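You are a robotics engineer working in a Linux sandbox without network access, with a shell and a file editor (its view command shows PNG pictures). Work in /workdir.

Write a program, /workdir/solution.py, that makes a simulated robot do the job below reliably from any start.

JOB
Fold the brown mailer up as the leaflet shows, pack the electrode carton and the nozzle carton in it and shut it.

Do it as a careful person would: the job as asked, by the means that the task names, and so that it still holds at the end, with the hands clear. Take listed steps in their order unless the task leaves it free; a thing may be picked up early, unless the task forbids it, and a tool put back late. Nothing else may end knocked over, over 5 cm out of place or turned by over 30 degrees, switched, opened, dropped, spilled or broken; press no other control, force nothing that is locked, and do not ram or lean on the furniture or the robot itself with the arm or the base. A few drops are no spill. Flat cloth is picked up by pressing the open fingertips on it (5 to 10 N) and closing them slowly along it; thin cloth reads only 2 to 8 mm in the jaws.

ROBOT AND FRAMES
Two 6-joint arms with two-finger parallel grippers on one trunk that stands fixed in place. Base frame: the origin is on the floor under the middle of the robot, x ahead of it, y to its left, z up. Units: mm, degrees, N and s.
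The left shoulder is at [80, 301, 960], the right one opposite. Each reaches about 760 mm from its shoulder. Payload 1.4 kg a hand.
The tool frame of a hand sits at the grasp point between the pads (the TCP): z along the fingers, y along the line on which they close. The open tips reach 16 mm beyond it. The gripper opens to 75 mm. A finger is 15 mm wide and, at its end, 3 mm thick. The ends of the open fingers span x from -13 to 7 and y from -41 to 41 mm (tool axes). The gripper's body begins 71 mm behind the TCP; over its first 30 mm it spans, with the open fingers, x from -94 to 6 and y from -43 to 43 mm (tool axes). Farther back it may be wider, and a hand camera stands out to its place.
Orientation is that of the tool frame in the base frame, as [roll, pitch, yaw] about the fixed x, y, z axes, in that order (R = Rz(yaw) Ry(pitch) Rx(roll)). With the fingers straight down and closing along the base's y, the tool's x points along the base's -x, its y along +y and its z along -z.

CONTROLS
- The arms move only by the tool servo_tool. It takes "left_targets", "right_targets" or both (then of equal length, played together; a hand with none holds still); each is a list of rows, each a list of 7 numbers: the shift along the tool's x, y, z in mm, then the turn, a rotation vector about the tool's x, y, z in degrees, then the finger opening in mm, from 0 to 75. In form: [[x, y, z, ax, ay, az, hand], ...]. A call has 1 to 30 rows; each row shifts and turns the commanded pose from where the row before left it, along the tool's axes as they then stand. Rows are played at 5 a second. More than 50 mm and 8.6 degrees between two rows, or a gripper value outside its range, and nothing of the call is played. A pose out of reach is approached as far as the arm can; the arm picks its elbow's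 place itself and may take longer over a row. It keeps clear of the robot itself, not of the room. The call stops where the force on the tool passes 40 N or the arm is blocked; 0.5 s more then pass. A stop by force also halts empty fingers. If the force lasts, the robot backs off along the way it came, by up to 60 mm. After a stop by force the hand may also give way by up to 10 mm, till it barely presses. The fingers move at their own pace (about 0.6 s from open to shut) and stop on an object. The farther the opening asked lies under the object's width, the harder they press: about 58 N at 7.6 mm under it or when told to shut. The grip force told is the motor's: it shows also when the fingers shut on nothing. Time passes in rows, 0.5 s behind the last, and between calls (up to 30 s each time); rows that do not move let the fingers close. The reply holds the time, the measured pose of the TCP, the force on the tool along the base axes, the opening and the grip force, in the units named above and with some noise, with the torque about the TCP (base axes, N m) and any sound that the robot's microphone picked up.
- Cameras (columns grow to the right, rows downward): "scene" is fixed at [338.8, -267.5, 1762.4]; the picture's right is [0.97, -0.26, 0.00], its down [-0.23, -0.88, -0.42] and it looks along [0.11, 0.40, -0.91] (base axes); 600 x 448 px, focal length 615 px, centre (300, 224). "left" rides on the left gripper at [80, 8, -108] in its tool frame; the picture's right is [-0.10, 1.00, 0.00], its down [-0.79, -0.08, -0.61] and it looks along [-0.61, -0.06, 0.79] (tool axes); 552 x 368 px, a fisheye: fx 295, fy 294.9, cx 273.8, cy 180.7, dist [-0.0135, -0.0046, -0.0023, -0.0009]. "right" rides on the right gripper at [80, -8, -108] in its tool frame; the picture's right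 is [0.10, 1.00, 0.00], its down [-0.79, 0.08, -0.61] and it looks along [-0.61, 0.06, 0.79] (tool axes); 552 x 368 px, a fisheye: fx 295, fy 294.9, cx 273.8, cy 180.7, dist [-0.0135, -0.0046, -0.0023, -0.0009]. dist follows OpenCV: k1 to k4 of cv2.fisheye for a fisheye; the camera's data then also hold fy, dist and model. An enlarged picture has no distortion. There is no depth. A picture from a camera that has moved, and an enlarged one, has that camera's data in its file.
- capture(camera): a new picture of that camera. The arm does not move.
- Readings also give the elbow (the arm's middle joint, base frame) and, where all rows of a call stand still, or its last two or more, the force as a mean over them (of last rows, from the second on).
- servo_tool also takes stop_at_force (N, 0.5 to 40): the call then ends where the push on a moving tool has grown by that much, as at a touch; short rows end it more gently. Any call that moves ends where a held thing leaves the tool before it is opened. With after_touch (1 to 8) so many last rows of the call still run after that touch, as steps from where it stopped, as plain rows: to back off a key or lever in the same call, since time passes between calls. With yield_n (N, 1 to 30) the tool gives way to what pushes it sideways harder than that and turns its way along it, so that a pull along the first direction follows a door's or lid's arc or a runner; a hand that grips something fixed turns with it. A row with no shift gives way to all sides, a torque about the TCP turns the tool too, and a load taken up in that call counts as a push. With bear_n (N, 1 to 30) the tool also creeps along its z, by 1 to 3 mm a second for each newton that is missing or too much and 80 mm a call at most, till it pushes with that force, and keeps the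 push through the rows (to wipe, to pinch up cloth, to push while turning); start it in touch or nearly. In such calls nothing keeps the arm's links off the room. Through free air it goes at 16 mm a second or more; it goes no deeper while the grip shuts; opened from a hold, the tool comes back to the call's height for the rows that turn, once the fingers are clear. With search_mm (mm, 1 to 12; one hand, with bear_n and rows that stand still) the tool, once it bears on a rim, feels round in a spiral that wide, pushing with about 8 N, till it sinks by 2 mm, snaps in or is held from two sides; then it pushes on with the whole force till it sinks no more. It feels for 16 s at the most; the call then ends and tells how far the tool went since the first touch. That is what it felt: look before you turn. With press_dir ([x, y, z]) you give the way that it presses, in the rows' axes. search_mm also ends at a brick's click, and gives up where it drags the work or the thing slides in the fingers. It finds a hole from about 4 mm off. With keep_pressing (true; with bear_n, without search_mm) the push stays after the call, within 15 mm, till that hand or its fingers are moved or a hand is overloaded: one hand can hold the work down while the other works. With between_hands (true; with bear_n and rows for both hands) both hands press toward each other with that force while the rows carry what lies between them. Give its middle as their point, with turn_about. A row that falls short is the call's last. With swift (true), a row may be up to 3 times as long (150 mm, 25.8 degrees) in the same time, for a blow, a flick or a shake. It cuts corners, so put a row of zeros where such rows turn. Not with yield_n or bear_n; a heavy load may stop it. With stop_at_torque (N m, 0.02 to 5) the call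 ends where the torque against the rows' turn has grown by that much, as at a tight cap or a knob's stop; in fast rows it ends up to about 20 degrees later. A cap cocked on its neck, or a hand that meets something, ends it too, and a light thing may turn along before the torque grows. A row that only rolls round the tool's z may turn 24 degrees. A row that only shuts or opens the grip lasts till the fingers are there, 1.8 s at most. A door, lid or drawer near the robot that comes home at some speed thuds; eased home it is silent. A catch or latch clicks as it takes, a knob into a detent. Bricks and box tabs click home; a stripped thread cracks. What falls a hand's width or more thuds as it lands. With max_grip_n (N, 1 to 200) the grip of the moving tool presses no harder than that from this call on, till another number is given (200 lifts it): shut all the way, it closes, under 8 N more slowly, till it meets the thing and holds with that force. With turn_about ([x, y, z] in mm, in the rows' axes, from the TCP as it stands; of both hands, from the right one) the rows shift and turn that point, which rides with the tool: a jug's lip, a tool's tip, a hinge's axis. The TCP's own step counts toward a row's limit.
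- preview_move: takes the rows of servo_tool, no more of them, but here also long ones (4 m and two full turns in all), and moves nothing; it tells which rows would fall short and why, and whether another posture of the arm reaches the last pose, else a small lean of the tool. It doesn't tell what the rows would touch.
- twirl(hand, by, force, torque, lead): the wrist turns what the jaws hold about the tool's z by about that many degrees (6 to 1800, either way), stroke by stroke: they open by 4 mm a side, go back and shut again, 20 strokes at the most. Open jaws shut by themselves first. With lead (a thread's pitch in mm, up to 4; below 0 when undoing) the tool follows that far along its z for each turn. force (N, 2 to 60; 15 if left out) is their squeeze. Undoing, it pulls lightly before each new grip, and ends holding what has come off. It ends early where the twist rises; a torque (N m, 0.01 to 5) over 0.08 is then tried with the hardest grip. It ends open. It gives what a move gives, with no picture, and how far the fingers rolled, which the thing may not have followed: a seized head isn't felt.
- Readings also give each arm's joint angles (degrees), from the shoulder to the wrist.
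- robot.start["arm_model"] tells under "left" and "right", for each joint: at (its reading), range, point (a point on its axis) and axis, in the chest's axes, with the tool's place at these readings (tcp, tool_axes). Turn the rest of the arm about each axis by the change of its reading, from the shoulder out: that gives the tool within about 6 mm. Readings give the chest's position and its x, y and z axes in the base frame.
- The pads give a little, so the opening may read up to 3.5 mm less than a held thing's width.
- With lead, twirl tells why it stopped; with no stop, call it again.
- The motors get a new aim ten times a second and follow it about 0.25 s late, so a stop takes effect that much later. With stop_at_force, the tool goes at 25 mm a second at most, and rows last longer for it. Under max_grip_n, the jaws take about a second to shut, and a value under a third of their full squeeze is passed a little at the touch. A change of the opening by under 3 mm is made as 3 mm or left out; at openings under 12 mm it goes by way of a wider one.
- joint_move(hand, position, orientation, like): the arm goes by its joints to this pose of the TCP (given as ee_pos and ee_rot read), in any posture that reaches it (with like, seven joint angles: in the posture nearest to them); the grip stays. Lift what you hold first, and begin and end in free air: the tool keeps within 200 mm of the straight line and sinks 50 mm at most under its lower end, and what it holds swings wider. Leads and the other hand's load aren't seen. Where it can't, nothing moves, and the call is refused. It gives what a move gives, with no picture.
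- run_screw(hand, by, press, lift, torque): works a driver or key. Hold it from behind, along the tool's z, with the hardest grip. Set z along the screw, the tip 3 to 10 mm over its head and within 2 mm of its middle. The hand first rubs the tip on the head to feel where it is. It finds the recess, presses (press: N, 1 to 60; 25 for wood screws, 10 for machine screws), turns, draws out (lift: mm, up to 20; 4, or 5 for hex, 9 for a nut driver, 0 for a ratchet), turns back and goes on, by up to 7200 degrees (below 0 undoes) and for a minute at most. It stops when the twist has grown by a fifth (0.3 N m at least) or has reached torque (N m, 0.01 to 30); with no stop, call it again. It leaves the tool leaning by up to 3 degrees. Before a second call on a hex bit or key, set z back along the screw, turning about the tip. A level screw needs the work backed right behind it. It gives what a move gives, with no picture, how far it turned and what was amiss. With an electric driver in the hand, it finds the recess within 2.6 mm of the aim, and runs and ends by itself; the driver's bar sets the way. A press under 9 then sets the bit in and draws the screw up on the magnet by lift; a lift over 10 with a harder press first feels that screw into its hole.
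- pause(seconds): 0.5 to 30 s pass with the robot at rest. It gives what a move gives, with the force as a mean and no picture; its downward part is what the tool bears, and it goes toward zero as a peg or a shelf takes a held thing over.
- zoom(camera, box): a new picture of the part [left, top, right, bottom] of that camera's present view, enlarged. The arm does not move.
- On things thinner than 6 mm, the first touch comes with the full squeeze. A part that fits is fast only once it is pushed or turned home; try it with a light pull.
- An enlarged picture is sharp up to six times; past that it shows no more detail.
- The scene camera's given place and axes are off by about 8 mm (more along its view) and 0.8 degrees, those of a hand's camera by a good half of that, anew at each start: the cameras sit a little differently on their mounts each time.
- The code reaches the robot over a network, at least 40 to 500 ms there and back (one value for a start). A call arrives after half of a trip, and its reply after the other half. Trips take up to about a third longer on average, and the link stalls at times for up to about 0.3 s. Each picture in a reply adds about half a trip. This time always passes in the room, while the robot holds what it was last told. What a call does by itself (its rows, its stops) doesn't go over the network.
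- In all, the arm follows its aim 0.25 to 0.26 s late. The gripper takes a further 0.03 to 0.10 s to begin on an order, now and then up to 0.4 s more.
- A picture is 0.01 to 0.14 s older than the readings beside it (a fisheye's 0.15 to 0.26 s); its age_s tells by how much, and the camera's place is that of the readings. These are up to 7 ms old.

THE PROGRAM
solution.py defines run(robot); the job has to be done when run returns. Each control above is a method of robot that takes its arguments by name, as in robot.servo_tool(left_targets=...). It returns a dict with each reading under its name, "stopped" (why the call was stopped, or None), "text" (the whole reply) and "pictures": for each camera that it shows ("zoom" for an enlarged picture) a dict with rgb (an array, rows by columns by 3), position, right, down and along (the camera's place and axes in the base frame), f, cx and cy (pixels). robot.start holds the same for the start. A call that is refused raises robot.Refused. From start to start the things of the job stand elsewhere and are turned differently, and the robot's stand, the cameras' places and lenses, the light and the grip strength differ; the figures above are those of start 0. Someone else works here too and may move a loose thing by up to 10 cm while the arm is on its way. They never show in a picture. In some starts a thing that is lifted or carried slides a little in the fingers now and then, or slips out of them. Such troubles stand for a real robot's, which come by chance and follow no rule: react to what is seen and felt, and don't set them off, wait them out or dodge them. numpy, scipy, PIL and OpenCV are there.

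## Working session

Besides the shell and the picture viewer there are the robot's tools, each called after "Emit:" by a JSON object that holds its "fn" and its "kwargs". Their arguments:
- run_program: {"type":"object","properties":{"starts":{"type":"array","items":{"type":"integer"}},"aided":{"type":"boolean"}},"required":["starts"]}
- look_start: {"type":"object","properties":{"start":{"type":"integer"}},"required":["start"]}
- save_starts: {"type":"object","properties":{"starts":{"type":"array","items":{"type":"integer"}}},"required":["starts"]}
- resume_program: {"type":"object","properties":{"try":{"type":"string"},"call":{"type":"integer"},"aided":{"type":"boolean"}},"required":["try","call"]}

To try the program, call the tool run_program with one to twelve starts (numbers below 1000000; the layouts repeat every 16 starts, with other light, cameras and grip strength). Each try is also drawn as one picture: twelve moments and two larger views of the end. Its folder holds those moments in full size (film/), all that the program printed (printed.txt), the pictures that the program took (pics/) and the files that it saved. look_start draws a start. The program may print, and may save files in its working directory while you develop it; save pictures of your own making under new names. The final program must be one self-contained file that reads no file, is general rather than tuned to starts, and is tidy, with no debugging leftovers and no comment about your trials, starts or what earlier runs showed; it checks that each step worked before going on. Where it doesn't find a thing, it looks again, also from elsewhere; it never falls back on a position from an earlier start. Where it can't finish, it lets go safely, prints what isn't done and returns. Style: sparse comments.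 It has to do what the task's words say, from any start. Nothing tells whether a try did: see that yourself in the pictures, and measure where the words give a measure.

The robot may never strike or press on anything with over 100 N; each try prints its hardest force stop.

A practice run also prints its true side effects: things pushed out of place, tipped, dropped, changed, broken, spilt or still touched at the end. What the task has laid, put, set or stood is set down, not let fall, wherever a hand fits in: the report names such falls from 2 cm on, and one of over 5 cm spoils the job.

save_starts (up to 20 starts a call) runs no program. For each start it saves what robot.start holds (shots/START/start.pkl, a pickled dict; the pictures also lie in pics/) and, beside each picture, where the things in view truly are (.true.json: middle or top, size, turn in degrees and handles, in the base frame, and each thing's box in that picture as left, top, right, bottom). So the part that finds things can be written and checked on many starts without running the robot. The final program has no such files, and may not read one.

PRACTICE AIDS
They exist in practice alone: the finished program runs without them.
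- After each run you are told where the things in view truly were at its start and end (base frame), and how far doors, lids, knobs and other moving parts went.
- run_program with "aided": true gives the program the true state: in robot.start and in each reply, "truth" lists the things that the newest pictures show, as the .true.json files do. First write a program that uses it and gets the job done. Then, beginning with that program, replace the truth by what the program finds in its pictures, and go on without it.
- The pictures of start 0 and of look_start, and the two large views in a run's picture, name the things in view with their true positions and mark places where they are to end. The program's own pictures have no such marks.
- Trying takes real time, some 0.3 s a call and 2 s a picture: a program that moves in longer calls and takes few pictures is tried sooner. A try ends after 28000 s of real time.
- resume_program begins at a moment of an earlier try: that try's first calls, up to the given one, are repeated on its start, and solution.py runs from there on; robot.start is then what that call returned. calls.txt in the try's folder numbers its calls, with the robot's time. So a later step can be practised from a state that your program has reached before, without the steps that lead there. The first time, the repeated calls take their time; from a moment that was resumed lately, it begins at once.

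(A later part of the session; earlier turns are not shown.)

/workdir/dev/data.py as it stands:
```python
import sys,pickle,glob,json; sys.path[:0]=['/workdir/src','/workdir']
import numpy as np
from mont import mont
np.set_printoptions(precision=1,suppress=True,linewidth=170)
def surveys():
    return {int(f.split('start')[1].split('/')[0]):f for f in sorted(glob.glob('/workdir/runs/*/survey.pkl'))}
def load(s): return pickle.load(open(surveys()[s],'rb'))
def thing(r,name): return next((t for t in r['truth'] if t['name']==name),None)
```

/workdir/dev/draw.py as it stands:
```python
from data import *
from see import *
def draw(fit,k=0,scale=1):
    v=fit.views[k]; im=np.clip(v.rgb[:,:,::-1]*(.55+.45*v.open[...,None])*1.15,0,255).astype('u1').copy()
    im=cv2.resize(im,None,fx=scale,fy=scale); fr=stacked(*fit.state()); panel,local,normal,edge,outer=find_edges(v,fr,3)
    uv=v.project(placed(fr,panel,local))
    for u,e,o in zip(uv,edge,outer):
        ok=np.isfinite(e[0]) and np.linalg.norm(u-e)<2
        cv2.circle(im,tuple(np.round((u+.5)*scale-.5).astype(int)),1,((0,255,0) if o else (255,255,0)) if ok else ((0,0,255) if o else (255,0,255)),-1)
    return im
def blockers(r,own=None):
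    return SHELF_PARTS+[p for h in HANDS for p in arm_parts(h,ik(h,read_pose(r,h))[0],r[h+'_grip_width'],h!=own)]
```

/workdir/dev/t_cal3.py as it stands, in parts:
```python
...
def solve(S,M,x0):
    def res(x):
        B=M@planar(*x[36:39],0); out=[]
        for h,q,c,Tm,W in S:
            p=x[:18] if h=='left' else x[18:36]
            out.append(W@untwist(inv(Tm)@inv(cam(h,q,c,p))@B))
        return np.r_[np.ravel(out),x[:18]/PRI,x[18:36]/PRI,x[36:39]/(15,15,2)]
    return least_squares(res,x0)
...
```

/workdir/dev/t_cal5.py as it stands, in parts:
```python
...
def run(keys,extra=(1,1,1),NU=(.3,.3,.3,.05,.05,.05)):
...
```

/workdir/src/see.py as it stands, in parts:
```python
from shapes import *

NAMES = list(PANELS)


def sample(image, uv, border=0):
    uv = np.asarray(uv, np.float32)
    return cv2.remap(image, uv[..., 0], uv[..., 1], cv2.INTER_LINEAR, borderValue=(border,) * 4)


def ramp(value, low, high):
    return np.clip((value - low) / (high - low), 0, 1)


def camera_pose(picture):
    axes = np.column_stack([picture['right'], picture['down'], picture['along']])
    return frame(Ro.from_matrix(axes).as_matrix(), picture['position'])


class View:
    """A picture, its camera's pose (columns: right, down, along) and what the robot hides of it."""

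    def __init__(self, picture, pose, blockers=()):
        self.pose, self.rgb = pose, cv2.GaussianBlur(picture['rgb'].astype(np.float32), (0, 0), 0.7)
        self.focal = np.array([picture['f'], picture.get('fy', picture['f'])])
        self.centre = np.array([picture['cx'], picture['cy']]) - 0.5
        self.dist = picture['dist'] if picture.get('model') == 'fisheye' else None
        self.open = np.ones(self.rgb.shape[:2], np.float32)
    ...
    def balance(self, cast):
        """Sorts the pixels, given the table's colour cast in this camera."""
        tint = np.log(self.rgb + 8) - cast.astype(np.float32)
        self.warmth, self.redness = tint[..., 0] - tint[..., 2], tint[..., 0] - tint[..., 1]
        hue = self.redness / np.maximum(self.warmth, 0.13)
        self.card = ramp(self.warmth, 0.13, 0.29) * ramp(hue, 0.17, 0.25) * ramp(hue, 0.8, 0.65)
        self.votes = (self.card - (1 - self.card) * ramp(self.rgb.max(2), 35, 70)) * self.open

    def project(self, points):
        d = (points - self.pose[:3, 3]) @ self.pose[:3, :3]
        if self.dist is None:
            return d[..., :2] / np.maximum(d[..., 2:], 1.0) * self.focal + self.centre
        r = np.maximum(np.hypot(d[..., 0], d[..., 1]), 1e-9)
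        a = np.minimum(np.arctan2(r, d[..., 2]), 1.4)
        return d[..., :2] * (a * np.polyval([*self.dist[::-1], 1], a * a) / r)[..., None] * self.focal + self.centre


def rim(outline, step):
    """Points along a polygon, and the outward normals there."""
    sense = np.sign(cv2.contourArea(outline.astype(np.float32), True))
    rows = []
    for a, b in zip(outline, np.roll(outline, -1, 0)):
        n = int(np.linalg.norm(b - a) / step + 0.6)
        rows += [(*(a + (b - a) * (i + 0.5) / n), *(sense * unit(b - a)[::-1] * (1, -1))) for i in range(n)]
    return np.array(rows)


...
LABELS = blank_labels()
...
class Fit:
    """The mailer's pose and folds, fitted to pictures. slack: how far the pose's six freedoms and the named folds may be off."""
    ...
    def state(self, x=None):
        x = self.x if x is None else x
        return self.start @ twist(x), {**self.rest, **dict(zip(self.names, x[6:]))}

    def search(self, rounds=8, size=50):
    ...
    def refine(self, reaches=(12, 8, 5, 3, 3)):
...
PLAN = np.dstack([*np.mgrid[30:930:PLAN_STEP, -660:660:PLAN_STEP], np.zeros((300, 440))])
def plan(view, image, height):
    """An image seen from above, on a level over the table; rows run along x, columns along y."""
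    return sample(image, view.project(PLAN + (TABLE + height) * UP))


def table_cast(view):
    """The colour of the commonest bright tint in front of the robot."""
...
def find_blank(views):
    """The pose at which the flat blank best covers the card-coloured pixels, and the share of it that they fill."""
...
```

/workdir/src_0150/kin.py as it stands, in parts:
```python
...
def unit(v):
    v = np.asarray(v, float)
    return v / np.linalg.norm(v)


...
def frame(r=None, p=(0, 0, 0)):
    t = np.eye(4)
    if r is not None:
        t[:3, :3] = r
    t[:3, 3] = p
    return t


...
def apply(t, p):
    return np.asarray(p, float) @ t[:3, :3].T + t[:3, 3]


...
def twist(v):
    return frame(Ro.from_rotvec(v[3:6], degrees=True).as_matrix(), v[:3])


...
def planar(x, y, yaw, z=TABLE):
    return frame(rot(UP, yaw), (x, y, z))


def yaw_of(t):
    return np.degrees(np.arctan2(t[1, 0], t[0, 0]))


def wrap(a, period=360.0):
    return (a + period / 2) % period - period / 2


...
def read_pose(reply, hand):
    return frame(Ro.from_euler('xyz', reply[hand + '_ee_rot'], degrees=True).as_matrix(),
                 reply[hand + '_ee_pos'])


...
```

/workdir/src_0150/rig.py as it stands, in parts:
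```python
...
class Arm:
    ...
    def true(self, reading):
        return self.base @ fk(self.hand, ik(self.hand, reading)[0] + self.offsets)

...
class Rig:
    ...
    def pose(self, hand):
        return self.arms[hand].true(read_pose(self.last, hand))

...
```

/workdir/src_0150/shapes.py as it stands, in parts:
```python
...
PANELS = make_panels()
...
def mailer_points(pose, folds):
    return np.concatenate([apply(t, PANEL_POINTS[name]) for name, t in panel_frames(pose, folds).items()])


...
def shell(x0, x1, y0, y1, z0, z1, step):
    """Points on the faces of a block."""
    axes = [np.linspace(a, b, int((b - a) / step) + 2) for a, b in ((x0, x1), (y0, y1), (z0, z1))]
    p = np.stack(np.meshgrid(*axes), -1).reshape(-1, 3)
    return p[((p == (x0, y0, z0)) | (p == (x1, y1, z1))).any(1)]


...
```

View /workdir/v/m.png

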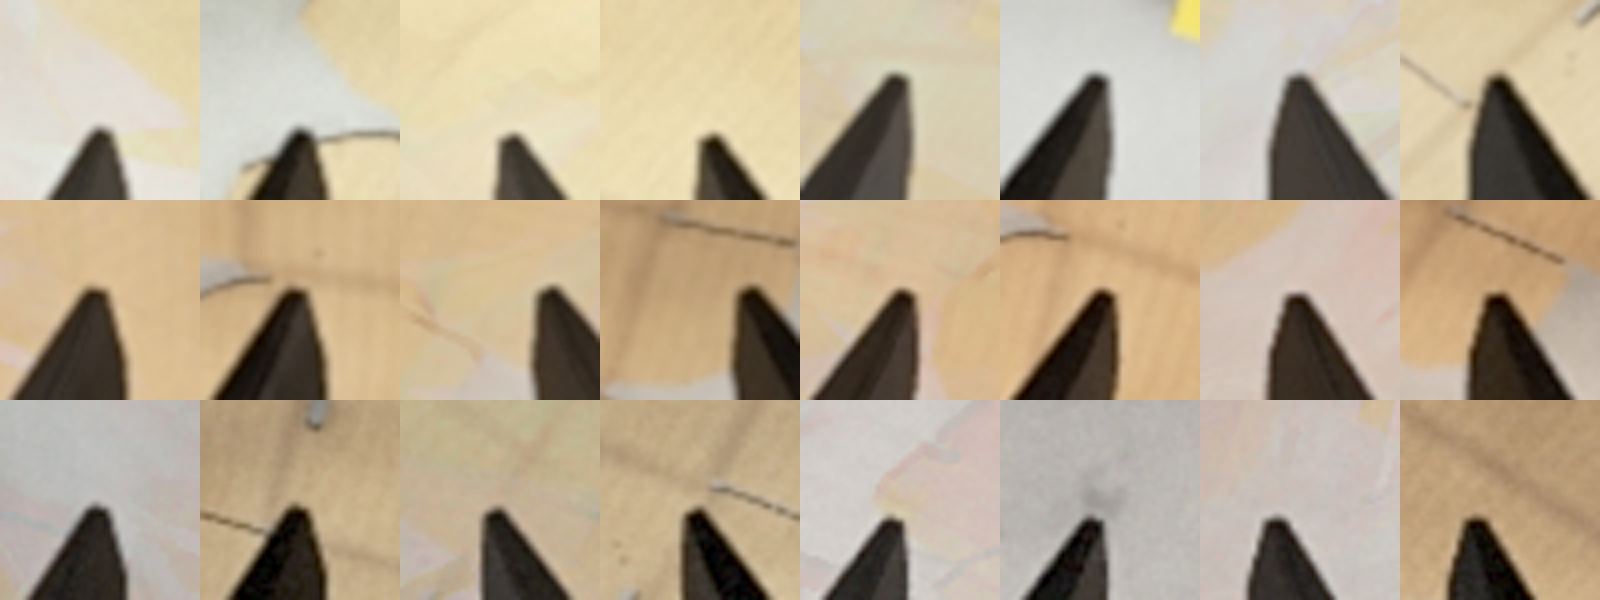

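```bash
cd /workdir/dev; cat >> ../src/see.py <<'E'


def find_tips(views, guesses):
    """The apexes of the open fingers, which stay in place in these pictures of one hand camera."""
    red = np.percentile([view.rgb[..., 0] for view in views], 80, axis=0)
    tips = []
    for u, v in guesses.round().astype(int):
        patch = cv2.resize(red[v - 25:v + 40, u - 25:u + 25], None, fx=5, fy=5, interpolation=cv2.INTER_CUBIC)
        _, parts = cv2.connectedComponents((patch < np.percentile(patch, (2, 60)).mean()).astype(np.uint8))
        rows, columns = np.nonzero(parts == np.bincount(parts[-1])[1:].argmax() + 1)
        top = rows < rows.min() + 18
        tips.append((np.array([columns[top].mean(), rows[top].max() - 17]) - 2) / 5 + (u - 25, v - 25))
    return np.array(tips)
E
cat > t_tip.py <<'E'
from draw import *
import t_cal5
X=t_cal5.run(['h23','h45','b45'],(0,1,1)); T={}; rows=[]
for s in surveys():
    D=load(s)
    for k,h in enumerate(HANDS):
        V=[d for d in D['views'] if d['h']==h]; c=inv(read_pose(V[0]['r'],h))@camera_pose(V[0]['pic']); vs=[View(d['pic'],c) for d in V]; v=vs[0]
        P=np.array([(6.5,-39,16),(6.5,39,16.)]); g=v.project(P); t=find_tips(vs,g); t2=find_tips(vs[:3],g); T[s,h]=t
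        p=X[s][21*k:21*k+21]; v.pose=c@twist(p[6:12]); u=(v.project(P)-v.centre)*(1+(p[18]+.64)/100)+v.centre+p[19:21]
        sep=lambda a:np.linalg.norm(a[1]-a[0])
        rows.append(np.r_[(t-g).mean(0),sep(t)-sep(g),(t-u).mean(0),sep(t)-sep(u),abs(t2-t).max(),p[6:9]])
rows=np.array(rows); np.set_printoptions(precision=1); print(rows); print(rows.mean(0),rows.std(0)); pickle.dump(T,open('/tmp/tips.pkl','wb'))
E
python3 t_tip.py
```

```text
cost 8052 1434 37971 {'h23': '0.125±0.011', 'h45': '0.239±0.031', 'b45': '0.051±0.010', 'f': '0.642±0.107', 'grow': '-0.280±0.013'}
 mean [-0.03 -0.08 -0.42  0.26  0.12 -0.59 -0.27 -0.35 -4.96 -0.16 -0.01  0.01  0.04 -0.02  0.34 -0.   -0.59 -0.    0.    0.17  0.16]
 sd [0.86 0.33 0.26 1.7  1.19 2.2  1.82 2.85 4.4  0.26 0.15 0.13 0.66 1.47 2.47 0.17 0.32 0.08 0.2  1.16 1.03]
 nuis [0.28 0.27 0.37 0.04 0.05 0.05]
[[  1.6  14.3   3.    0.8   4.1   5.    0.2  -1.   -5.7  -4.1]
 [ -1.4  -0.    1.    3.2   4.3   3.    0.2   2.7   2.9  -2.7]
 [  0.9  -4.5  -4.8   1.4   1.    3.    0.2   1.1   2.8  -8.1]
 [ -0.8   4.5   3.   -0.3  -0.5   3.6   0.1   1.1  -1.9  -1.8]
 [  4.9   6.2   2.    0.7   1.7   4.8   0.2  -2.   -2.7  -4.5]
 [  0.8  -1.5   2.    2.2   2.3   4.3   0.2   1.1   1.6  -3.3]
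 [ 10.   -4.3  -2.9   0.6   2.5   5.4   0.2  -4.4   4.9  -9.3]
 [  1.    1.2   5.7   2.3   0.7   4.8   0.2   0.2  -0.2  -0.2]
 [  4.6   7.6  -5.8   0.7   3.7   5.5   0.1  -1.7   0.2 -13.2]
 [  1.9  10.6   2.5  -0.9   4.6   4.7   0.2  -1.5  -3.3  -3.6]
 [  5.6   3.7  14.2   0.6   2.2   7.2   0.2  -2.1  -1.9   5.5]
 [ -0.3   4.2  -0.5  -1.    0.4   2.4   0.2  -0.   -2.   -4.3]
 [  4.3   8.1   2.5   0.3   2.6   4.3   0.2  -2.9  -3.2  -3.1]
 [ -4.2   5.6  -0.3   0.1   4.    4.7   0.2   1.7  -0.4  -5.8]
 [  2.5   3.4  -6.2  -2.2   0.8   4.5   0.   -2.5  -1.8 -12.5]
 [  7.2 -10.7   1.8   2.    2.3   5.    0.2  -1.9   6.6  -3.6]
 [ -1.4   8.3  -0.3  -0.1   1.5   2.7   0.2  -0.1  -2.9  -3.9]
 [ -4.8  11.   -3.3  -1.4   3.2   2.7   0.2   2.2  -3.2  -7.3]
 [  1.4  -3.8   5.3   0.4   3.6   4.5   0.2  -0.1   3.4   0.4]
 [ -2.8   7.6   1.2  -0.4   2.5   5.3   0.2   1.2  -2.   -5.8]
 [ -2.7   0.7   5.7  -2.2   2.6   5.5   0.2  -0.2  -0.   -0.4]
 [ -1.7   4.8  -9.4  -3.    2.4   3.2   0.1  -1.2  -0.6 -14.1]
 [ -6.7   0.6  -4.4  -1.4   3.2   3.6   0.2   2.2   1.4  -8.5]
 [ -1.2   1.2  -0.8  -0.3   1.1   3.    0.2   1.6  -0.5  -4.7]]
[ 0.8  3.3  0.5  0.1  2.4  4.3  0.2 -0.3 -0.3 -5. ] [3.9 5.6 4.8 1.5 1.3 1.1 0.  1.8 2.9 4.4]
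```

```bash
cd /workdir/dev; python3 - <<'E'
from draw import *
np.set_printoptions(precision=2)
TS=[load(s)['start']['truth'] for s in surveys()]+[load(s)['scene']['truth'] for s in surveys()]
for f in glob.glob('/workdir/shots/*/pics/*scene.true.json'):
    j=json.load(open(f)); TS.append(j if isinstance(j,list) else j.get('things',j))
A={}
for T in TS:
    N={t['name'][13:]:t for t in T if t['name'].startswith('brown mailer')}
    if not all(k in N for k in ('left inner wall','right inner wall')): continue
    a,b=(np.array(N[k]['centre'][:2])+N[k]['pivot'][:2] for k in ('left inner wall','right inner wall')); M=planar(*(a+b)/4,np.degrees(np.arctan2(*(b-a)[::-1])))
    for k,t in N.items():
        for f in ('centre','pivot'):
            if f in t: A.setdefault((k,f),[]).append(abs(apply(inv(M),t[f])))
for k in sorted({k for k,f in A}): print(k,*[(f,len(A[k,f]),np.mean(A[k,f],0)[:2]) for f in ('centre','pivot') if (k,f) in A])
E
```

```text
 ('centre', 23, array([0.25, 0.15]))
back wall ('centre', 13, array([ 0.35, 81.04])) ('pivot', 13, array([ 0.23, 51.54]))
front wall ('centre', 17, array([ 0.37, 80.57])) ('pivot', 17, array([ 0.27, 51.43]))
left back ear ('centre', 14, array([107.38,  79.71])) ('pivot', 14, array([84.6 , 81.65]))
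left front ear ('centre', 18, array([107.18,  79.66])) ('pivot', 18, array([84.68, 81.76]))
left inner wall ('centre', 23, array([182.89,   0.13])) ('pivot', 23, array([154.06,   0.13]))
left lid wing ('centre', 2, array([ 98.31, 160.4 ])) ('pivot', 2, array([ 76.84, 158.59]))
left outer wall ('centre', 18, array([117.86,   0.41])) ('pivot', 18, array([88.01,  0.2 ]))
left wall top ('centre', 17, array([150.86,   0.25])) ('pivot', 17, array([147.09,   0.3 ]))
right back ear ('centre', 16, array([107.32,  79.51])) ('pivot', 16, array([85.17, 81.84]))
right front ear ('centre', 20, array([107.61,  79.48])) ('pivot', 20, array([85.04, 81.87]))
right inner wall ('centre', 23, array([182.85,   0.16])) ('pivot', 23, array([154.1 ,   0.16]))
right lid wing ('centre', 2, array([ 98.27, 160.6 ])) ('pivot', 2, array([ 76.78, 158.63]))
right outer wall ('centre', 19, array([118.08,   0.19])) ('pivot', 19, array([88.28,  0.23]))
right wall top ('centre', 22, array([150.93,   0.32])) ('pivot', 22, array([147.59,   0.32]))
```

```bash
cd /workdir/dev; cat > t_cal6.py <<'E'
from draw import *
R=pickle.load(open('/tmp/raw.pkl','rb')); TP=pickle.load(open('/tmp/tips.pkl','rb'))
B0=frame(None,(400,0,740))
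PRI=np.r_[[2.]*6,3,3,4.5,.35,.35,.35,3,3,3,.3,.3,.3,.3,2,2]
E6=np.eye(6)
def model(h,q,cmd,G):
    T,p,a=fk(h,q,True); g=lambda k:G.get(k,0.)
    tq=lambda pt:np.cross(a,(pt-p)/1000)@(0,0,-9.81)
    hand=tq(apply(T,(-35,0,-105))); fore=tq(p[3]); elbow=tq(p[2])
    dq=hand*[0,g('h2')+g('h23'),g('h3')+g('h23'),g('h4')+g('h45'),g('h5')+g('h45'),0]+np.tanh(hand/.1)*[0,0,0,g('b4')+g('b45'),g('b5')+g('b45'),0]
    dq+=fore*[0,g('f2'),g('f3'),0,0,0]+elbow*[0,g('e2'),0,0,0,0]+(cmd-q)*g('c')+(q-[0,20,90,70,90,0])*np.array([g(f'g{i}') for i in range(1,7)])/100
    dp=g('upper')*unit(p[2]-p[1])+g('fore')*unit(p[3]-p[2])+g('wrist')*unit(apply(T,(-44,0,-166.3))-p[3])+g('hand')*T[:3,2]+g('handx')*T[:3,0]
    return dq,dp
def run(keys,NU=(.4,.4,.4,.06,.06,.06),PRI=PRI,fixed={}):
    keys=keys+['tx','tz']; n=len(keys); X={s:np.r_[R[s][1][:18],0,0,0,R[s][1][18:36],0,0,0,R[s][1][36:],np.zeros(6*len(R[s][0]))] for s in R}; g=np.zeros(n); memo={}
    def lens(v,P,p,G):
        u=v.project(P)-v.centre; r2=(u**2).sum(1,keepdims=True)/295**2
        return u*(1+(p[18]+G.get('f',0)+G.get('k1',0)*r2)/100)+v.centre+p[19:21]+(G.get('cx',0),G.get('cy',0))
    def res(sg,M,z):
        h,q,c,v,local,normal,edge,cmd=sg; p,b,nu=z[:21],z[21:24],z[24:30]; G={**fixed,**dict(zip(keys,z[30:]))}; key=(id(sg),z[30:].tobytes())
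        if key not in memo: memo[key]=model(h,q,cmd,G)
        dq,dp=memo[key]; S=1+G.get('size',0)/100
        v.pose=frame(None,dp)@B0@twist(p[12:18]+(0,0,G.get('bz',0),0,G.get('pitch',0),0))@inv(B0)@fk(h,q+p[:6]+dq)@c@twist(p[6:12]+nu)
        return ((lens(v,apply(M@planar(*b,0),local*[S,S,1]),p,G)-edge)*normal).sum(1)+G.get('grow',0)
    def tips(sg,s,z):
        h,q,c,v=sg[:4]; G={**fixed,**dict(zip(keys,z[30:]))}; v.pose=c@twist(z[6:12])
        return (lens(v,np.array([(6.5+G['tx'],k*(39+G.get('ty',0)),16+G['tz']*0) for k in (-1,1)]),z,G)-TP[s,h]).ravel()/.4
    for it in range(3):
        Hg=np.eye(n)*.02; bg=-Hg@g; keep={}; cost=0; pc=0
        for s,(S,_,M) in R.items():
            x=X[s]; m=len(x); P=np.r_[PRI,PRI,15,15,2,np.tile(NU,len(S))]; H=np.zeros((m+n,m+n)); H[:m,:m]=np.diag(P**-2.); b=np.r_[-x/P**2,np.zeros(n)]; pc+=((x/P)**2).sum(); done=set()
            for k,sg in enumerate(S):
                idx=np.r_[np.arange(21)+21*(sg[0]=='right'),42:45,45+6*k:51+6*k,m:m+n]; z=np.r_[x,g][idx]
                for f in [lambda z:res(sg,M,z)]+[lambda z:tips(sg,s,z)]*(sg[0] not in done):
                    r=f(z); J=np.array([f(z+.01*e)-r for e in np.eye(len(z))]).T/.01
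                    H[np.ix_(idx,idx)]+=J.T@J; b[idx]-=J.T@r; cost+=r@r
                done.add(sg[0])
            A=np.linalg.inv(H[:m,:m]); Hg+=H[m:,m:]-H[m:,:m]@A@H[:m,m:]; bg+=b[m:]-H[m:,:m]@A@b[:m]; keep[s]=(A,b[:m],H[:m,m:])
        dg=np.linalg.solve(Hg,bg); g+=dg
        for s,(A,b,Hx) in keep.items(): X[s]+=A@(b-Hx@dg)
    sd=np.sqrt(np.diag(np.linalg.inv(Hg)))
    print('cost',round(cost+pc),round(pc),' '.join('%s=%.3f±%.2f'%(k,v,e) for k,v,e in zip(keys,g,sd) if e<5))
    A=np.array([x[:42].reshape(2,21) for x in X.values()]).reshape(-1,21); np.set_printoptions(precision=2,linewidth=200); print(' mean',A.mean(0)); print(' sd',A.std(0),'nuis',np.concatenate([x[45:] for x in X.values()]).reshape(-1,6).std(0))
    return X
if __name__=='__main__':
    base=['h23','h45','b45','f','grow']
    run(base); run(base+['size']); run(base+['size','k1','cy','ty'])
    run(base+['upper','fore','wrist','hand','handx'])
    run(base+['g1','g2','g3','g4','g5','g6','f2','f3','e2','c'])
    run(base+['g1','g2','g3','g4','g5','g6','f2','f3','e2','c','size','pitch','bz','upper','fore','wrist','hand','handx','k1'])
E
time OMP_NUM_THREADS=1 python3 t_cal6.py
```

```text
cost 8345 1515 h23=0.073±0.01 h45=0.485±0.03 b45=0.054±0.01 f=0.576±0.07 grow=-0.295±0.01 tx=0.460±0.08
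 mean [-0.12  0.42 -0.62  0.16  0.04 -0.6  -0.38 -2.18 -2.3  -0.1   0.02 -0.05 -0.01 -0.02  3.25 -0.   -0.59 -0.    0.    0.12 -0.19]
 sd [0.84 0.3  0.28 1.67 1.19 2.07 2.02 2.87 4.59 0.26 0.19 0.3  0.64 2.   2.19 0.18 0.31 0.11 0.17 1.   0.94] nuis [0.4  0.38 0.51 0.04 0.06 0.06]
cost 7812 1353 h23=0.095±0.01 h45=0.205±0.04 b45=0.090±0.01 f=0.738±0.07 grow=-0.260±0.01 size=-1.427±0.06 tx=-0.662±0.10
 mean [-0.04  0.12  0.06 -0.26  0.04 -0.57 -0.38 -1.38 -0.98 -0.21  0.01 -0.04  0.04 -0.01  2.59  0.   -0.62 -0.    0.    0.1   0.45]
 sd [0.83 0.32 0.31 1.76 1.17 2.07 1.95 2.85 4.56 0.27 0.19 0.31 0.63 1.41 2.21 0.17 0.3  0.08 0.16 1.13 0.96] nuis [0.39 0.36 0.43 0.04 0.06 0.05]
cost 7697 1286 h23=0.113±0.01 h45=0.171±0.04 b45=0.076±0.01 f=0.755±0.07 grow=-0.265±0.01 size=-0.881±0.08 k1=-0.120±0.04 cy=0.475±0.46 ty=0.759±0.08 tx=-1.298±0.12
 mean [-0.02 -0.05 -0.09 -0.03  0.08 -0.57 -0.39 -0.64 -2.97 -0.22  0.02 -0.05  0.04 -0.01  1.08  0.   -0.6  -0.    0.    0.11  0.  ]
 sd [0.83 0.34 0.28 1.72 1.18 2.08 1.95 2.88 4.56 0.26 0.18 0.31 0.63 1.52 2.24 0.17 0.29 0.08 0.16 1.13 0.95] nuis [0.37 0.35 0.42 0.04 0.06 0.05]
cost 7659 1258 h23=0.114±0.01 h45=0.150±0.04 b45=0.076±0.01 f=0.714±0.07 grow=-0.253±0.01 upper=2.124±0.22 fore=0.836±0.27 wrist=1.197±0.36 hand=-3.593±0.32 handx=3.926±0.62 tx=-2.502±0.62
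 mean [-0.07 -0.13 -0.07  0.05  0.12 -0.66 -0.38 -0.02  0.6  -0.21  0.01 -0.04  0.01 -0.02  1.4   0.   -0.57  0.    0.    0.12  0.42]
 sd [0.84 0.35 0.29 1.7  1.18 2.12 1.88 2.83 4.52 0.26 0.18 0.28 0.79 1.51 2.16 0.17 0.29 0.09 0.16 1.09 0.92] nuis [0.37 0.35 0.42 0.04 0.06 0.05]
cost 7849 1347 h23=-0.020±0.03 h45=0.747±0.11 b45=0.092±0.01 f=0.689±0.07 grow=-0.254±0.01 g1=0.565±0.05 g2=-0.066±0.38 g3=1.181±0.08 g4=0.762±0.13 g5=0.850±0.11 g6=-0.002±0.01 f2=0.448±0.10 f3=-0.211±0.09 e2=-0.024±0.13 c=-0.041±0.02 tx=1.145±0.09
 mean [-0.3  -1.02 -0.24  0.57  0.04 -0.58 -0.38 -2.62 -2.18 -0.16  0.02 -0.05 -0.02 -0.02  1.17  0.   -0.43 -0.    0.    0.11  0.54]
 sd [0.84 0.33 0.31 1.75 1.18 2.06 2.05 2.83 4.59 0.26 0.19 0.3  0.63 2.55 2.31 0.24 0.31 0.14 0.16 1.06 0.9 ] nuis [0.38 0.37 0.43 0.05 0.06 0.05]
cost 7429 1090 h23=-0.047±0.03 h45=0.532±0.13 b45=0.071±0.01 f=0.781±0.07 grow=-0.250±0.01 g1=-0.002±0.06 g2=-0.921±0.38 g3=-0.480±0.23 g4=-0.431±0.21 g5=0.076±0.15 g6=-0.015±0.01 f2=-0.008±0.13 f3=0.310±0.12 e2=0.371±0.15 c=-0.082±0.02 size=-0.463±0.24 pitch=-0.964±0.09 bz=4.532±1.15 upper=1.933±0.80 fore=2.823±0.74 wrist=1.034±0.57 hand=-1.972±0.42 handx=3.477±0.67 k1=-0.087±0.04 tx=-2.644±0.63
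 mean [-0.07  0.13  0.08 -0.26  0.03 -0.61 -0.37  0.22  0.62 -0.22  0.02 -0.04  0.03 -0.02  0.03 -0.01 -0.    0.    0.    0.14  0.72]
 sd [0.84 0.3  0.24 1.69 1.17 2.11 1.83 2.83 4.53 0.25 0.18 0.28 0.77 1.49 2.11 0.19 0.29 0.08 0.15 1.03 0.86] nuis [0.35 0.34 0.42 0.04 0.05 0.05]
real	0m40.423s
user	0m40.392s
sys	0m0.024s
```

```bash
cd /workdir/dev; python3 - <<'E'
from draw import *
P=[pickle.load(open(f'/workdir/shots/{s}/start.pkl','rb')) for s in range(16)]+[load(s)['start'] for s in surveys()]
for s,r in enumerate(P):
    p=r['pictures']['scene']; v=View(p,camera_pose(p)); uv=v.project(np.array([(400,0,740),(400,380,740),(400,-380,740),(650,0,740)])).round().astype(int)
    print(s,np.round(p['position']).astype(int),int(p['f']),*uv,'|',*[np.round(r[h+'_ee_pos']).astype(int) for h in HANDS])
ims=[load(s)['scene']['pictures']['scene']['rgb'][...,::-1] for s in surveys()]
cv2.imwrite('/workdir/v/m.png',cv2.resize(np.vstack([np.hstack(ims[i:i+4]) for i in (0,4,8)]),None,fx=.75,fy=.75,interpolation=cv2.INTER_AREA))
E
```

```text
0 [ 339 -268 1762] 614 [294 328] [245 144] [360 577] [433 292] | [322 323 953] [ 303 -386  951]
1 [ 124   54 1824] 550 [329 269] [142 266] [517 273] [329 158] | [278 434 980] [ 298 -559  953]
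2 [ 326  -42 1894] 439 [306 245] [200 152] [418 344] [368 176] | [ 261  464 1013] [ 329 -523  953]
3 [ 320  -17 1849] 529 [314 304] [167 206] [474 411] [377 207] | [382 251 952] [ 313 -116  952]
4 [ 337  215 1854] 572 [353 250] [214 394] [477 121] [263 166] | [ 252  473 1017] [ 268 -449 1017]
5 [ 188  220 1825] 332 [272 185] [218 288] [322  91] [207 153] | [346 270 953] [271 -40 976]
6 [  80 -306 2029] 615 [314 256] [207 144] [440 388] [394 188] | [266  66 986] [ 354 -176  953]
7 [ 312   24 1878] 498 [333 284] [211 177] [465 400] [403 203] | [310 548 954] [ 259  -85 1016]
8 [ 167  124 1864] 455 [330 198] [181 227] [475 169] [310 106] | [254 590 953] [ 379 -441  950]
9 [ 213  248 1802] 457 [252 242] [200 405] [295 108] [155 215] | [370 459 950] [ 327 -223  986]
10 [ 226  374 1783] 507 [305 258] [217 423] [373 131] [208 212] | [306 552 953] [ 260  -82 1005]
11 [ 160 -202 1804] 541 [271 269] [119 186] [442 363] [329 173] | [286 424 996] [ 229 -498  976]
12 [ 240  320 1729] 534 [336 274] [205 439] [440 145] [240 204] | [ 259  464 1013] [258 -92 999]
13 [ 118   11 1788] 560 [335 271] [146 232] [534 311] [358 156] | [348 188 952] [ 314 -113  952]
14 [ 240  -10 1743] 502 [341 282] [190 180] [508 395] [406 184] | [345 192 952] [267 -55 952]
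15 [ 250 -780 1343] 556 [307 232] [277 135] [362 413] [440 218] | [327  71 952] [ 251 -106 1016]
16 [ 145 -304 2083] 615 [326 302] [244 174] [425 456] [417 248] | [302 255 953] [ 304 -387  951]
17 [ 337  658 1412] 523 [335 286] [292 504] [358 171] [202 267] | [320  99 952] [ 298 -558  953]
18 [ 337 -329 1763] 474 [288 242] [250 104] [337 416] [393 214] | [304 138 988] [ 261 -459 1020]
19 [ 293   56 1853] 583 [350 288] [173 203] [537 377] [403 173] | [238 492 994] [268 -54 952]
20 [ 335  253 1785] 566 [383 255] [221 386] [528 137] [300 157] | [316 544 953] [323 -85 952]
21 [ -24  176 1771] 547 [380 208] [193 212] [566 203] [371 103] | [334 214 952] [ 266  -63 1007]
22 [ 168  358 1748] 551 [278 248] [173 430] [358 110] [171 197] | [ 269  449 1019] [ 298 -152 1004]
23 [ 338   -7 1842] 416 [318 267] [240 151] [402 393] [395 215] | [ 288  170 1012] [264 -73 988]
24 [ 139  212 1821] 509 [326 214] [170 298] [468 138] [273 125] | [ 208  514 1003] [ 379 -440  951]
25 [ 204   18 1824] 466 [298 242] [136 260] [456 224] [286 143] | [370 459 950] [ 330 -216  953]
26 [ 268 -110 1799] 516 [294 276] [154 174] [451 390] [362 183] | [306 552 953] [326 -75 953]
27 [ 229   16 1873] 463 [276 241] [133 308] [412 178] [235 154] | [362 472 951] [ 283 -570  953]
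```

View /workdir/v/m.png

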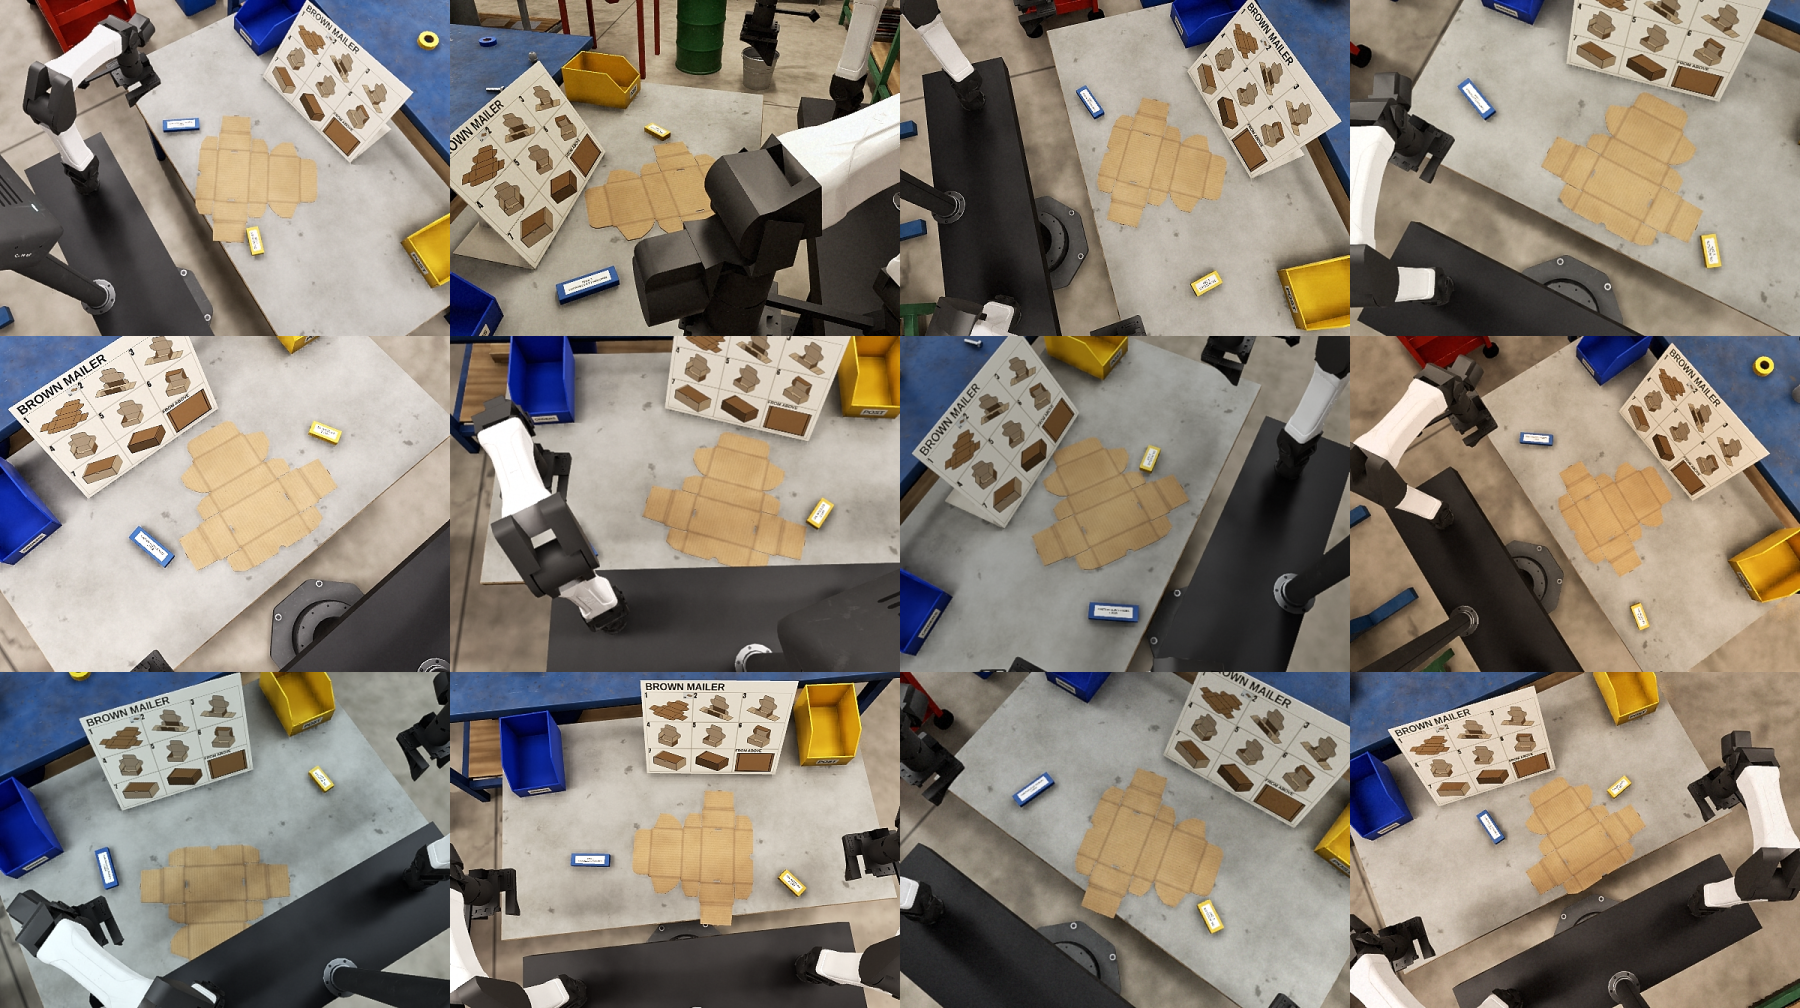

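```bash
cd /workdir/dev; python3 - <<'E'
from draw import *
np.set_printoptions(precision=3)
D=load(18)
for p in (D['scene']['pictures']['scene'],D['zoom']['pictures']['zoom']): print({k:v for k,v in p.items() if k!='rgb'})
ims=[]
for s in surveys():
    D=load(s); p=D['scene']['pictures']['scene']; v=View(p,camera_pose(p),blockers(D['parked'])); v.balance(table_cast(v))
    hue=v.redness/np.maximum(v.warmth,.13)
    blue=ramp(-v.warmth,.25,.45); yel=ramp(v.warmth,.4,.6)*ramp(hue,.24,.17)
    im=np.dstack([blue,np.maximum(yel,v.card*.4),np.maximum(yel,v.card*.8)])*v.open[...,None]+.15*v.open[...,None]
    ims.append(np.clip(plan(v,im.astype('f4'),8)*255,0,255).astype('u1')[::-1,::-1])
cv2.imwrite('/workdir/v/m.png',np.vstack([np.hstack(ims[i:i+4]) for i in (0,4,8)]))
E
```

```text
{'position': array([ 336.7, -329.1, 1763.1]), 'right': array([ 0.965, -0.263,  0.   ]), 'down': array([-0.246, -0.905, -0.346]), 'along': array([ 0.091,  0.334, -0.938]), 'f': 474.7, 'cx': 300.0, 'cy': 224.0, 'age_s': 0.101}
{'position': array([ 336.7, -329.1, 1763.1]), 'right': array([ 0.965, -0.263,  0.   ]), 'down': array([-0.246, -0.905, -0.346]), 'along': array([ 0.091,  0.334, -0.938]), 'f': 1007.9, 'cx': 189.6, 'cy': 229.3, 'age_s': 0.063}
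```

View /workdir/v/m.png

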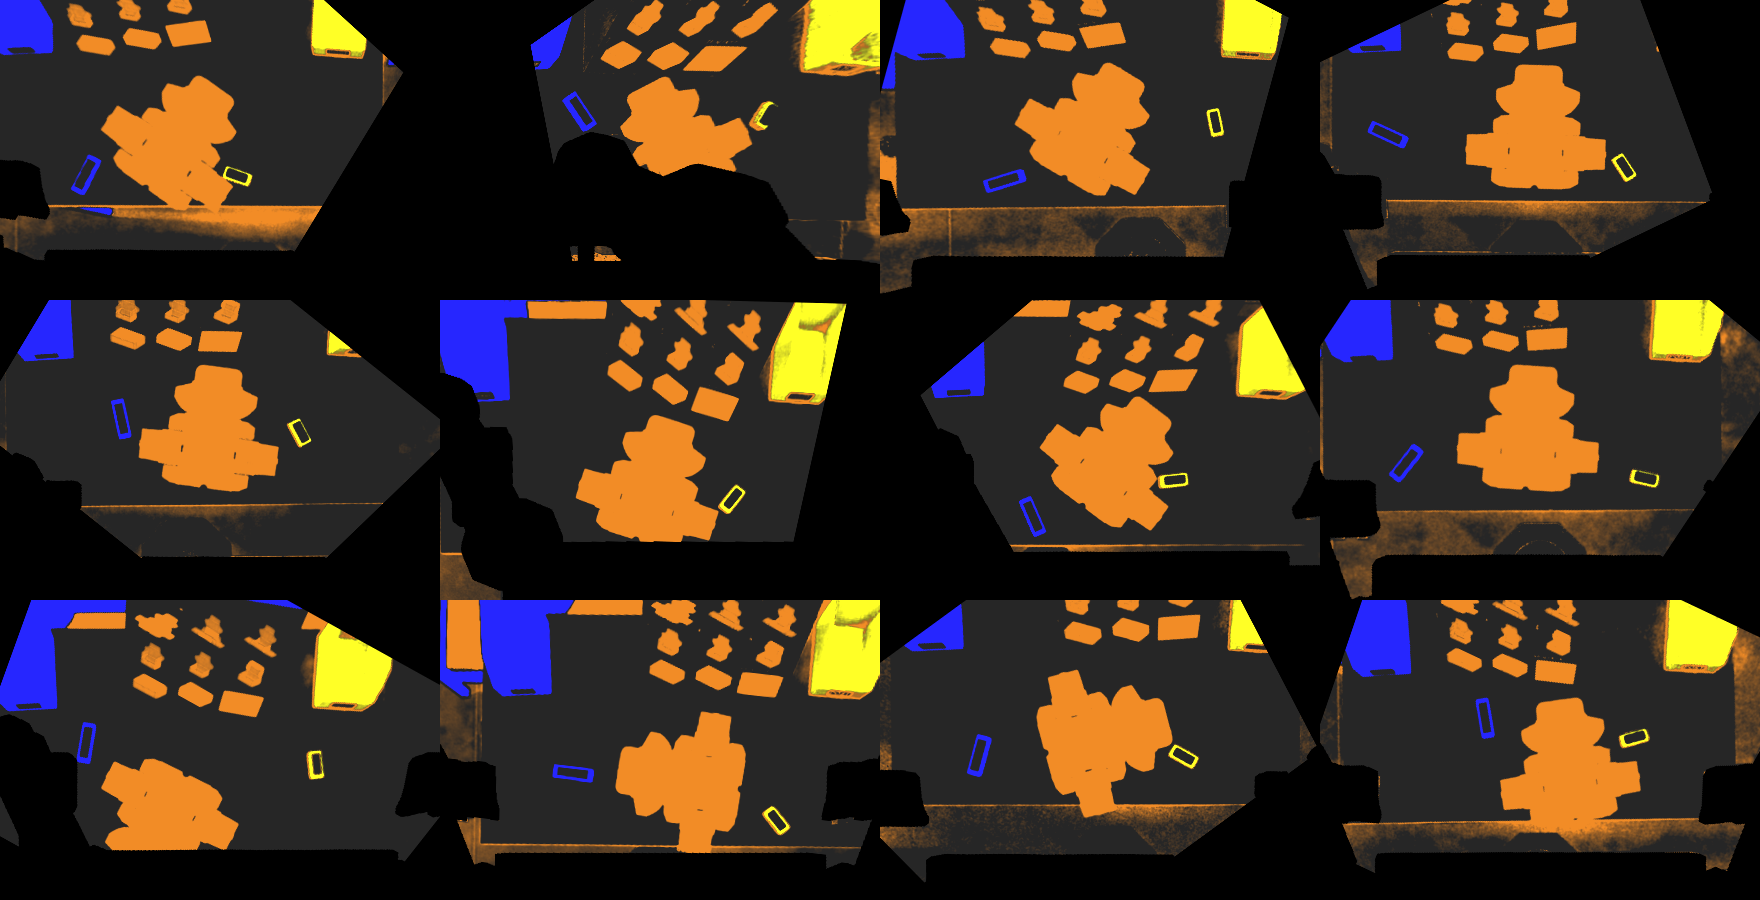

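```bash
cd /workdir; python3 - <<'E'
import re
s=open('src/see.py').read()
a=s.index('class View:'); b=s.index('    def project(self, points):')
s=s[:a]+'''class Camera:
    """A camera's pose (columns: right, down, along) and lens. lens: per cent more focal length, and a shift in pixels."""

    def __init__(self, picture, pose, lens=(0, 0, 0)):
        self.pose, self.focal = pose, np.array([picture['f'], picture.get('fy', picture['f'])]) * (1 + lens[0] / 100)
        self.centre = np.array([picture['cx'], picture['cy']]) - 0.5 + lens[1:]
        self.dist = picture['dist'] if picture.get('model') == 'fisheye' else None

'''+s[b:]
a=s.index('def rim(outline')
s=s[:a]+'''class View(Camera):
    """A picture with its pixels sorted by colour. blockers: convex clouds of points that hide parts of it."""

    def __init__(self, picture, pose, lens, blockers):
        super().__init__(picture, pose, lens)
        self.rgb = cv2.GaussianBlur(picture['rgb'].astype(np.float32), (0, 0), 0.7)
        self.open = np.ones(self.rgb.shape[:2], np.float32)
        for points in blockers:
            ahead = points[apply(inv(pose), points)[:, 2] > 0.25 * np.linalg.norm(points - pose[:3, 3], axis=1)]
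            if len(ahead) > 2:
                cv2.fillConvexPoly(self.open, cv2.convexHull(self.project(ahead).round().astype(np.int32)), 0)
        self.open = cv2.erode(self.open, np.ones((9, 9)))

    def balance(self, cast):
        tint = np.log(self.rgb + 8) - cast.astype(np.float32)
        warmth, redness = tint[..., 0] - tint[..., 2], tint[..., 0] - tint[..., 1]
        hue = redness / np.maximum(warmth, 0.13)
        self.colours = {'blue': ramp(-warmth, 0.25, 0.45), 'yellow': ramp(warmth - 3 * redness, 0.15, 0.35) * (warmth > 0.25),
                        'any': ramp(abs(warmth), 0.12, 0.25)}
        self.card = ramp(warmth, 0.13, 0.29) * ramp(hue, 0.17, 0.25) * ramp(hue, 0.8, 0.65) * (1 - self.colours['yellow'])
        self.votes = (self.card - (1 - self.card) * ramp(self.rgb.max(2), 35, 70)) * self.open


'''+s[a:]
a=s.index('def find_tips(')
s=s[:a]+'''def find_carton(views, colour, size, height, near, reach):
    """The level pose of a carton of this colour and size, within reach of a place, and how well it fits (up to 1)."""
    step, n = 2.0, int(reach / 2) + 45
    grid = np.dstack([*np.mgrid[-n:n + 1, -n:n + 1] * step, np.zeros((2 * n + 1,) * 2)])
    votes, seen = 0, 0
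    for view in views:
        solid = view.colours[colour].copy()
        for outline in cv2.findContours((solid * view.open > 0.5).astype(np.uint8), cv2.RETR_EXTERNAL, cv2.CHAIN_APPROX_SIMPLE)[0]:
            cv2.fillConvexPoly(solid, cv2.convexHull(outline), 1)
        uv = view.project(grid + (*near[:2], TABLE + height))
        votes, seen = votes + sample((2 * solid - 1) * view.open, uv), seen + sample(view.open, uv)
    votes, best = votes / np.maximum(seen, 1), []
    for yaw in range(0, 180, 2):
        beyond = (abs(grid[n - 45:n + 46, n - 45:n + 46] @ rot(UP, yaw))[..., :2] - np.divide(size, 2)).max(2)
        inside, ring = ramp(beyond, 2, -4), ramp(beyond, -2, 6) * ramp(beyond, 16, 14)
        scores = cv2.matchTemplate(votes, (inside / inside.sum() - ring / ring.sum()).astype(np.float32) / 2, cv2.TM_CCORR)
        i, j = np.unravel_index(scores.argmax(), scores.shape)
        best.append((scores[i, j], *(near[:2] + grid[i + 45, j + 45, :2]), yaw))
    score, *pose = max(best)
    return planar(*pose, TABLE + height - CARTON_HEIGHT / 2), score


def find_edge(views, pose):
    """The x of the table's near edge: its wooden trim and the floor are tinted, its top is not."""
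    clear = sample(cv2.dilate((LABELS >= 0).astype(np.float32), np.ones((31, 31))), apply(inv(pose), PLAN)[..., :2] + 280) == 0
    clear &= abs(PLAN[..., 1]) < 380
    found = []
    for view in views:
        seen = (plan(view, view.open, 0) > 0.99) & clear
        share = (plan(view, view.colours['any'], 0) * seen).sum(1) / (seen.sum(1) + 15)
        found += [PLAN[:, 0, 0][(share > 0.5) & (PLAN[:, 0, 0] < 420)].max(initial=0)]
    return np.median([x for x in found if x > 0] or [150])


def find_obstacles(view, known):
    """Points round the coloured things at the back of the table, but for those near the known points."""
    cells = (plan(view, view.colours['any'] * view.open, 0) > 0.9) & (PLAN[..., 0] > 520) & (abs(PLAN[..., 1]) < 560)
    cells[cells] = cKDTree(known[:, :2]).query(PLAN[cells][:, :2])[0] > 25
    cells = cv2.morphologyEx(cells.astype(np.uint8), cv2.MORPH_OPEN, np.ones((4, 4)))
    cells = cv2.morphologyEx(cv2.dilate(cells, np.ones((21, 21))), cv2.MORPH_CLOSE, np.ones((21, 21)))
    outlines = cv2.findContours(cells, cv2.RETR_EXTERNAL, cv2.CHAIN_APPROX_NONE)[0]
    foot = np.array([PLAN[i, j] for outline in outlines for j, i in outline[::4, 0] if i < 270]).reshape(-1, 3)
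    return np.concatenate([foot + (0.25 * z, 0, TABLE + z) for z in range(0, 251, 25)])


'''+s[a:]
s=s.replace("from shapes import *\n","from shapes import *\nfrom scipy.spatial import cKDTree\n")
s=s.replace("NAMES = list(PANELS)\n","NAMES = list(PANELS)\nCARTON_HEIGHT = 17.0\n")
open('src/see.py','w').write(s)
E
cd dev; cat >> draw.py <<'E'
def mk(pic,r,own=None,pose=None,cast=None):
    v=View(pic,camera_pose(pic) if pose is None else pose,(0,0,0),blockers(r,own)); v.cast=table_cast(v) if cast is None else cast; v.balance(v.cast); return v
E
cat > t_set.py <<'E'
from draw import *
import time
ims=[]
for s in surveys():
    D=load(s); v=mk(D['scene']['pictures']['scene'],D['parked']); M,share=find_blank([v]); m=thing(D['start'],'brown mailer'); Mt=planar(*m['centre'][:2],m['yaw'])
    z=mk(D['zoom']['pictures']['zoom'],D['parked'],cast=v.cast); f=Fit([z],M,{},(15,15,10,1,1,4),{}).search().refine()
    v.pose=Mt@inv(f.state()[0])@v.pose; known=[mailer_points(Mt,{})]; out=[]; t0=time.time()
    for name,col,size in (('electrode','blue',(118,38)),('nozzle','yellow',(80,36))):
        P,sc=find_carton([v],col,size,8.5,np.array([430,0]),520); t=thing(D['scene'],name+' carton') or thing(D['start'],name+' carton')
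        out+=[P[:2,3]-t['centre'][:2],round(wrap(yaw_of(P)-t['yaw'],180)),'%.2f'%sc] if t else ['%.2f'%sc]; known.append(apply(P,shell(-59,59,-19,19,0,17,10)))
    ob=find_obstacles(v,np.concatenate(known)); e=find_edge([v],Mt)
    he=[find_edge([mk(d['pic'],d['r'],d['h'])],Mt) for d in D['views'][::8]]
    print(s,'%.2f'%share,*out,'edge',e,he,'foot',ob[abs(ob[:,1])<200][:,0].min(),len(ob),round(time.time()-t0,1))
    im=plan(v,v.rgb[...,::-1].copy(),0).astype('u1')
    for p in ob[ob[:,2]==TABLE]: cv2.circle(im,(int((p[1]+660)/3),int((p[0]-30)/3)),1,(0,0,255),-1)
    im[int((e-30)/3),::4]=(0,255,0); ims.append(im[::-1,::-1])
cv2.imwrite('/workdir/v/m.png',np.vstack([np.hstack(ims[i:i+4]) for i in (0,4,8)]))
E
python3 t_set.py
```

```text
16 1.05 [0. 3.] 1 0.86 [-1.  0.] -1 0.93 edge 309.0 [np.float64(150.0), np.float64(291.0)] foot 756.0 1078 0.8
17 0.73 [-3.  4.] 1 0.76 [ 3. -5.] -3 0.72 edge 147.0 [np.float64(264.0), np.float64(243.0)] foot 690.0 1584 0.8
18 1.08 [0. 1.] -1 0.89 [ 1. -1.] -1 0.93 edge 309.0 [np.float64(309.0), np.float64(309.0)] foot 744.0 1199 0.8
19 1.08 [2. 1.] 1 0.93 [-2. -2.] 0 0.92 edge 309.0 [np.float64(303.0), np.float64(300.0)] foot 711.0 935 0.8
20 1.03 [-3.  1.] 0 0.94 [ 2. -1.] 1 0.87 edge 309.0 [np.float64(312.0), np.float64(303.0)] foot 753.0 1133 0.8
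21 1.07 [ 618. -197.] -78 0.46 [-1. -3.] 0 0.92 edge 150.0 [np.float64(150.0), np.float64(153.0)] foot 531.0 1683 0.8
22 1.06 [0. 2.] 1 0.92 [-1. -1.] 0 0.91 edge 210.0 [np.float64(150.0), np.float64(150.0)] foot 651.0 1760 0.8
23 1.07 [-2.  3.] 1 0.89 [ 0. -3.] -1 0.91 edge 309.0 [np.float64(309.0), np.float64(297.0)] foot 759.0 1265 0.8
24 0.84 [ 3. -1.] 2 0.86 [-1. -4.] 0 0.89 edge 150.0 [np.float64(150.0), np.float64(150.0)] foot 567.0 2189 0.8
25 1.08 [0. 1.] -1 0.93 [ 0. -2.] -1 0.92 edge 210.0 [np.float64(150.0), np.float64(219.0)] foot 648.0 1496 0.8
26 1.07 [-1.  1.] -1 0.87 [ 1. -2.] 1 0.92 edge 309.0 [np.float64(150.0), np.float64(282.0)] foot 759.0 1133 0.9
27 1.01 [1. 0.] -1 0.92 [ 1. -1.] -1 0.91 edge 261.0 [np.float64(150.0), np.float64(150.0)] foot 654.0 1496 0.9
```

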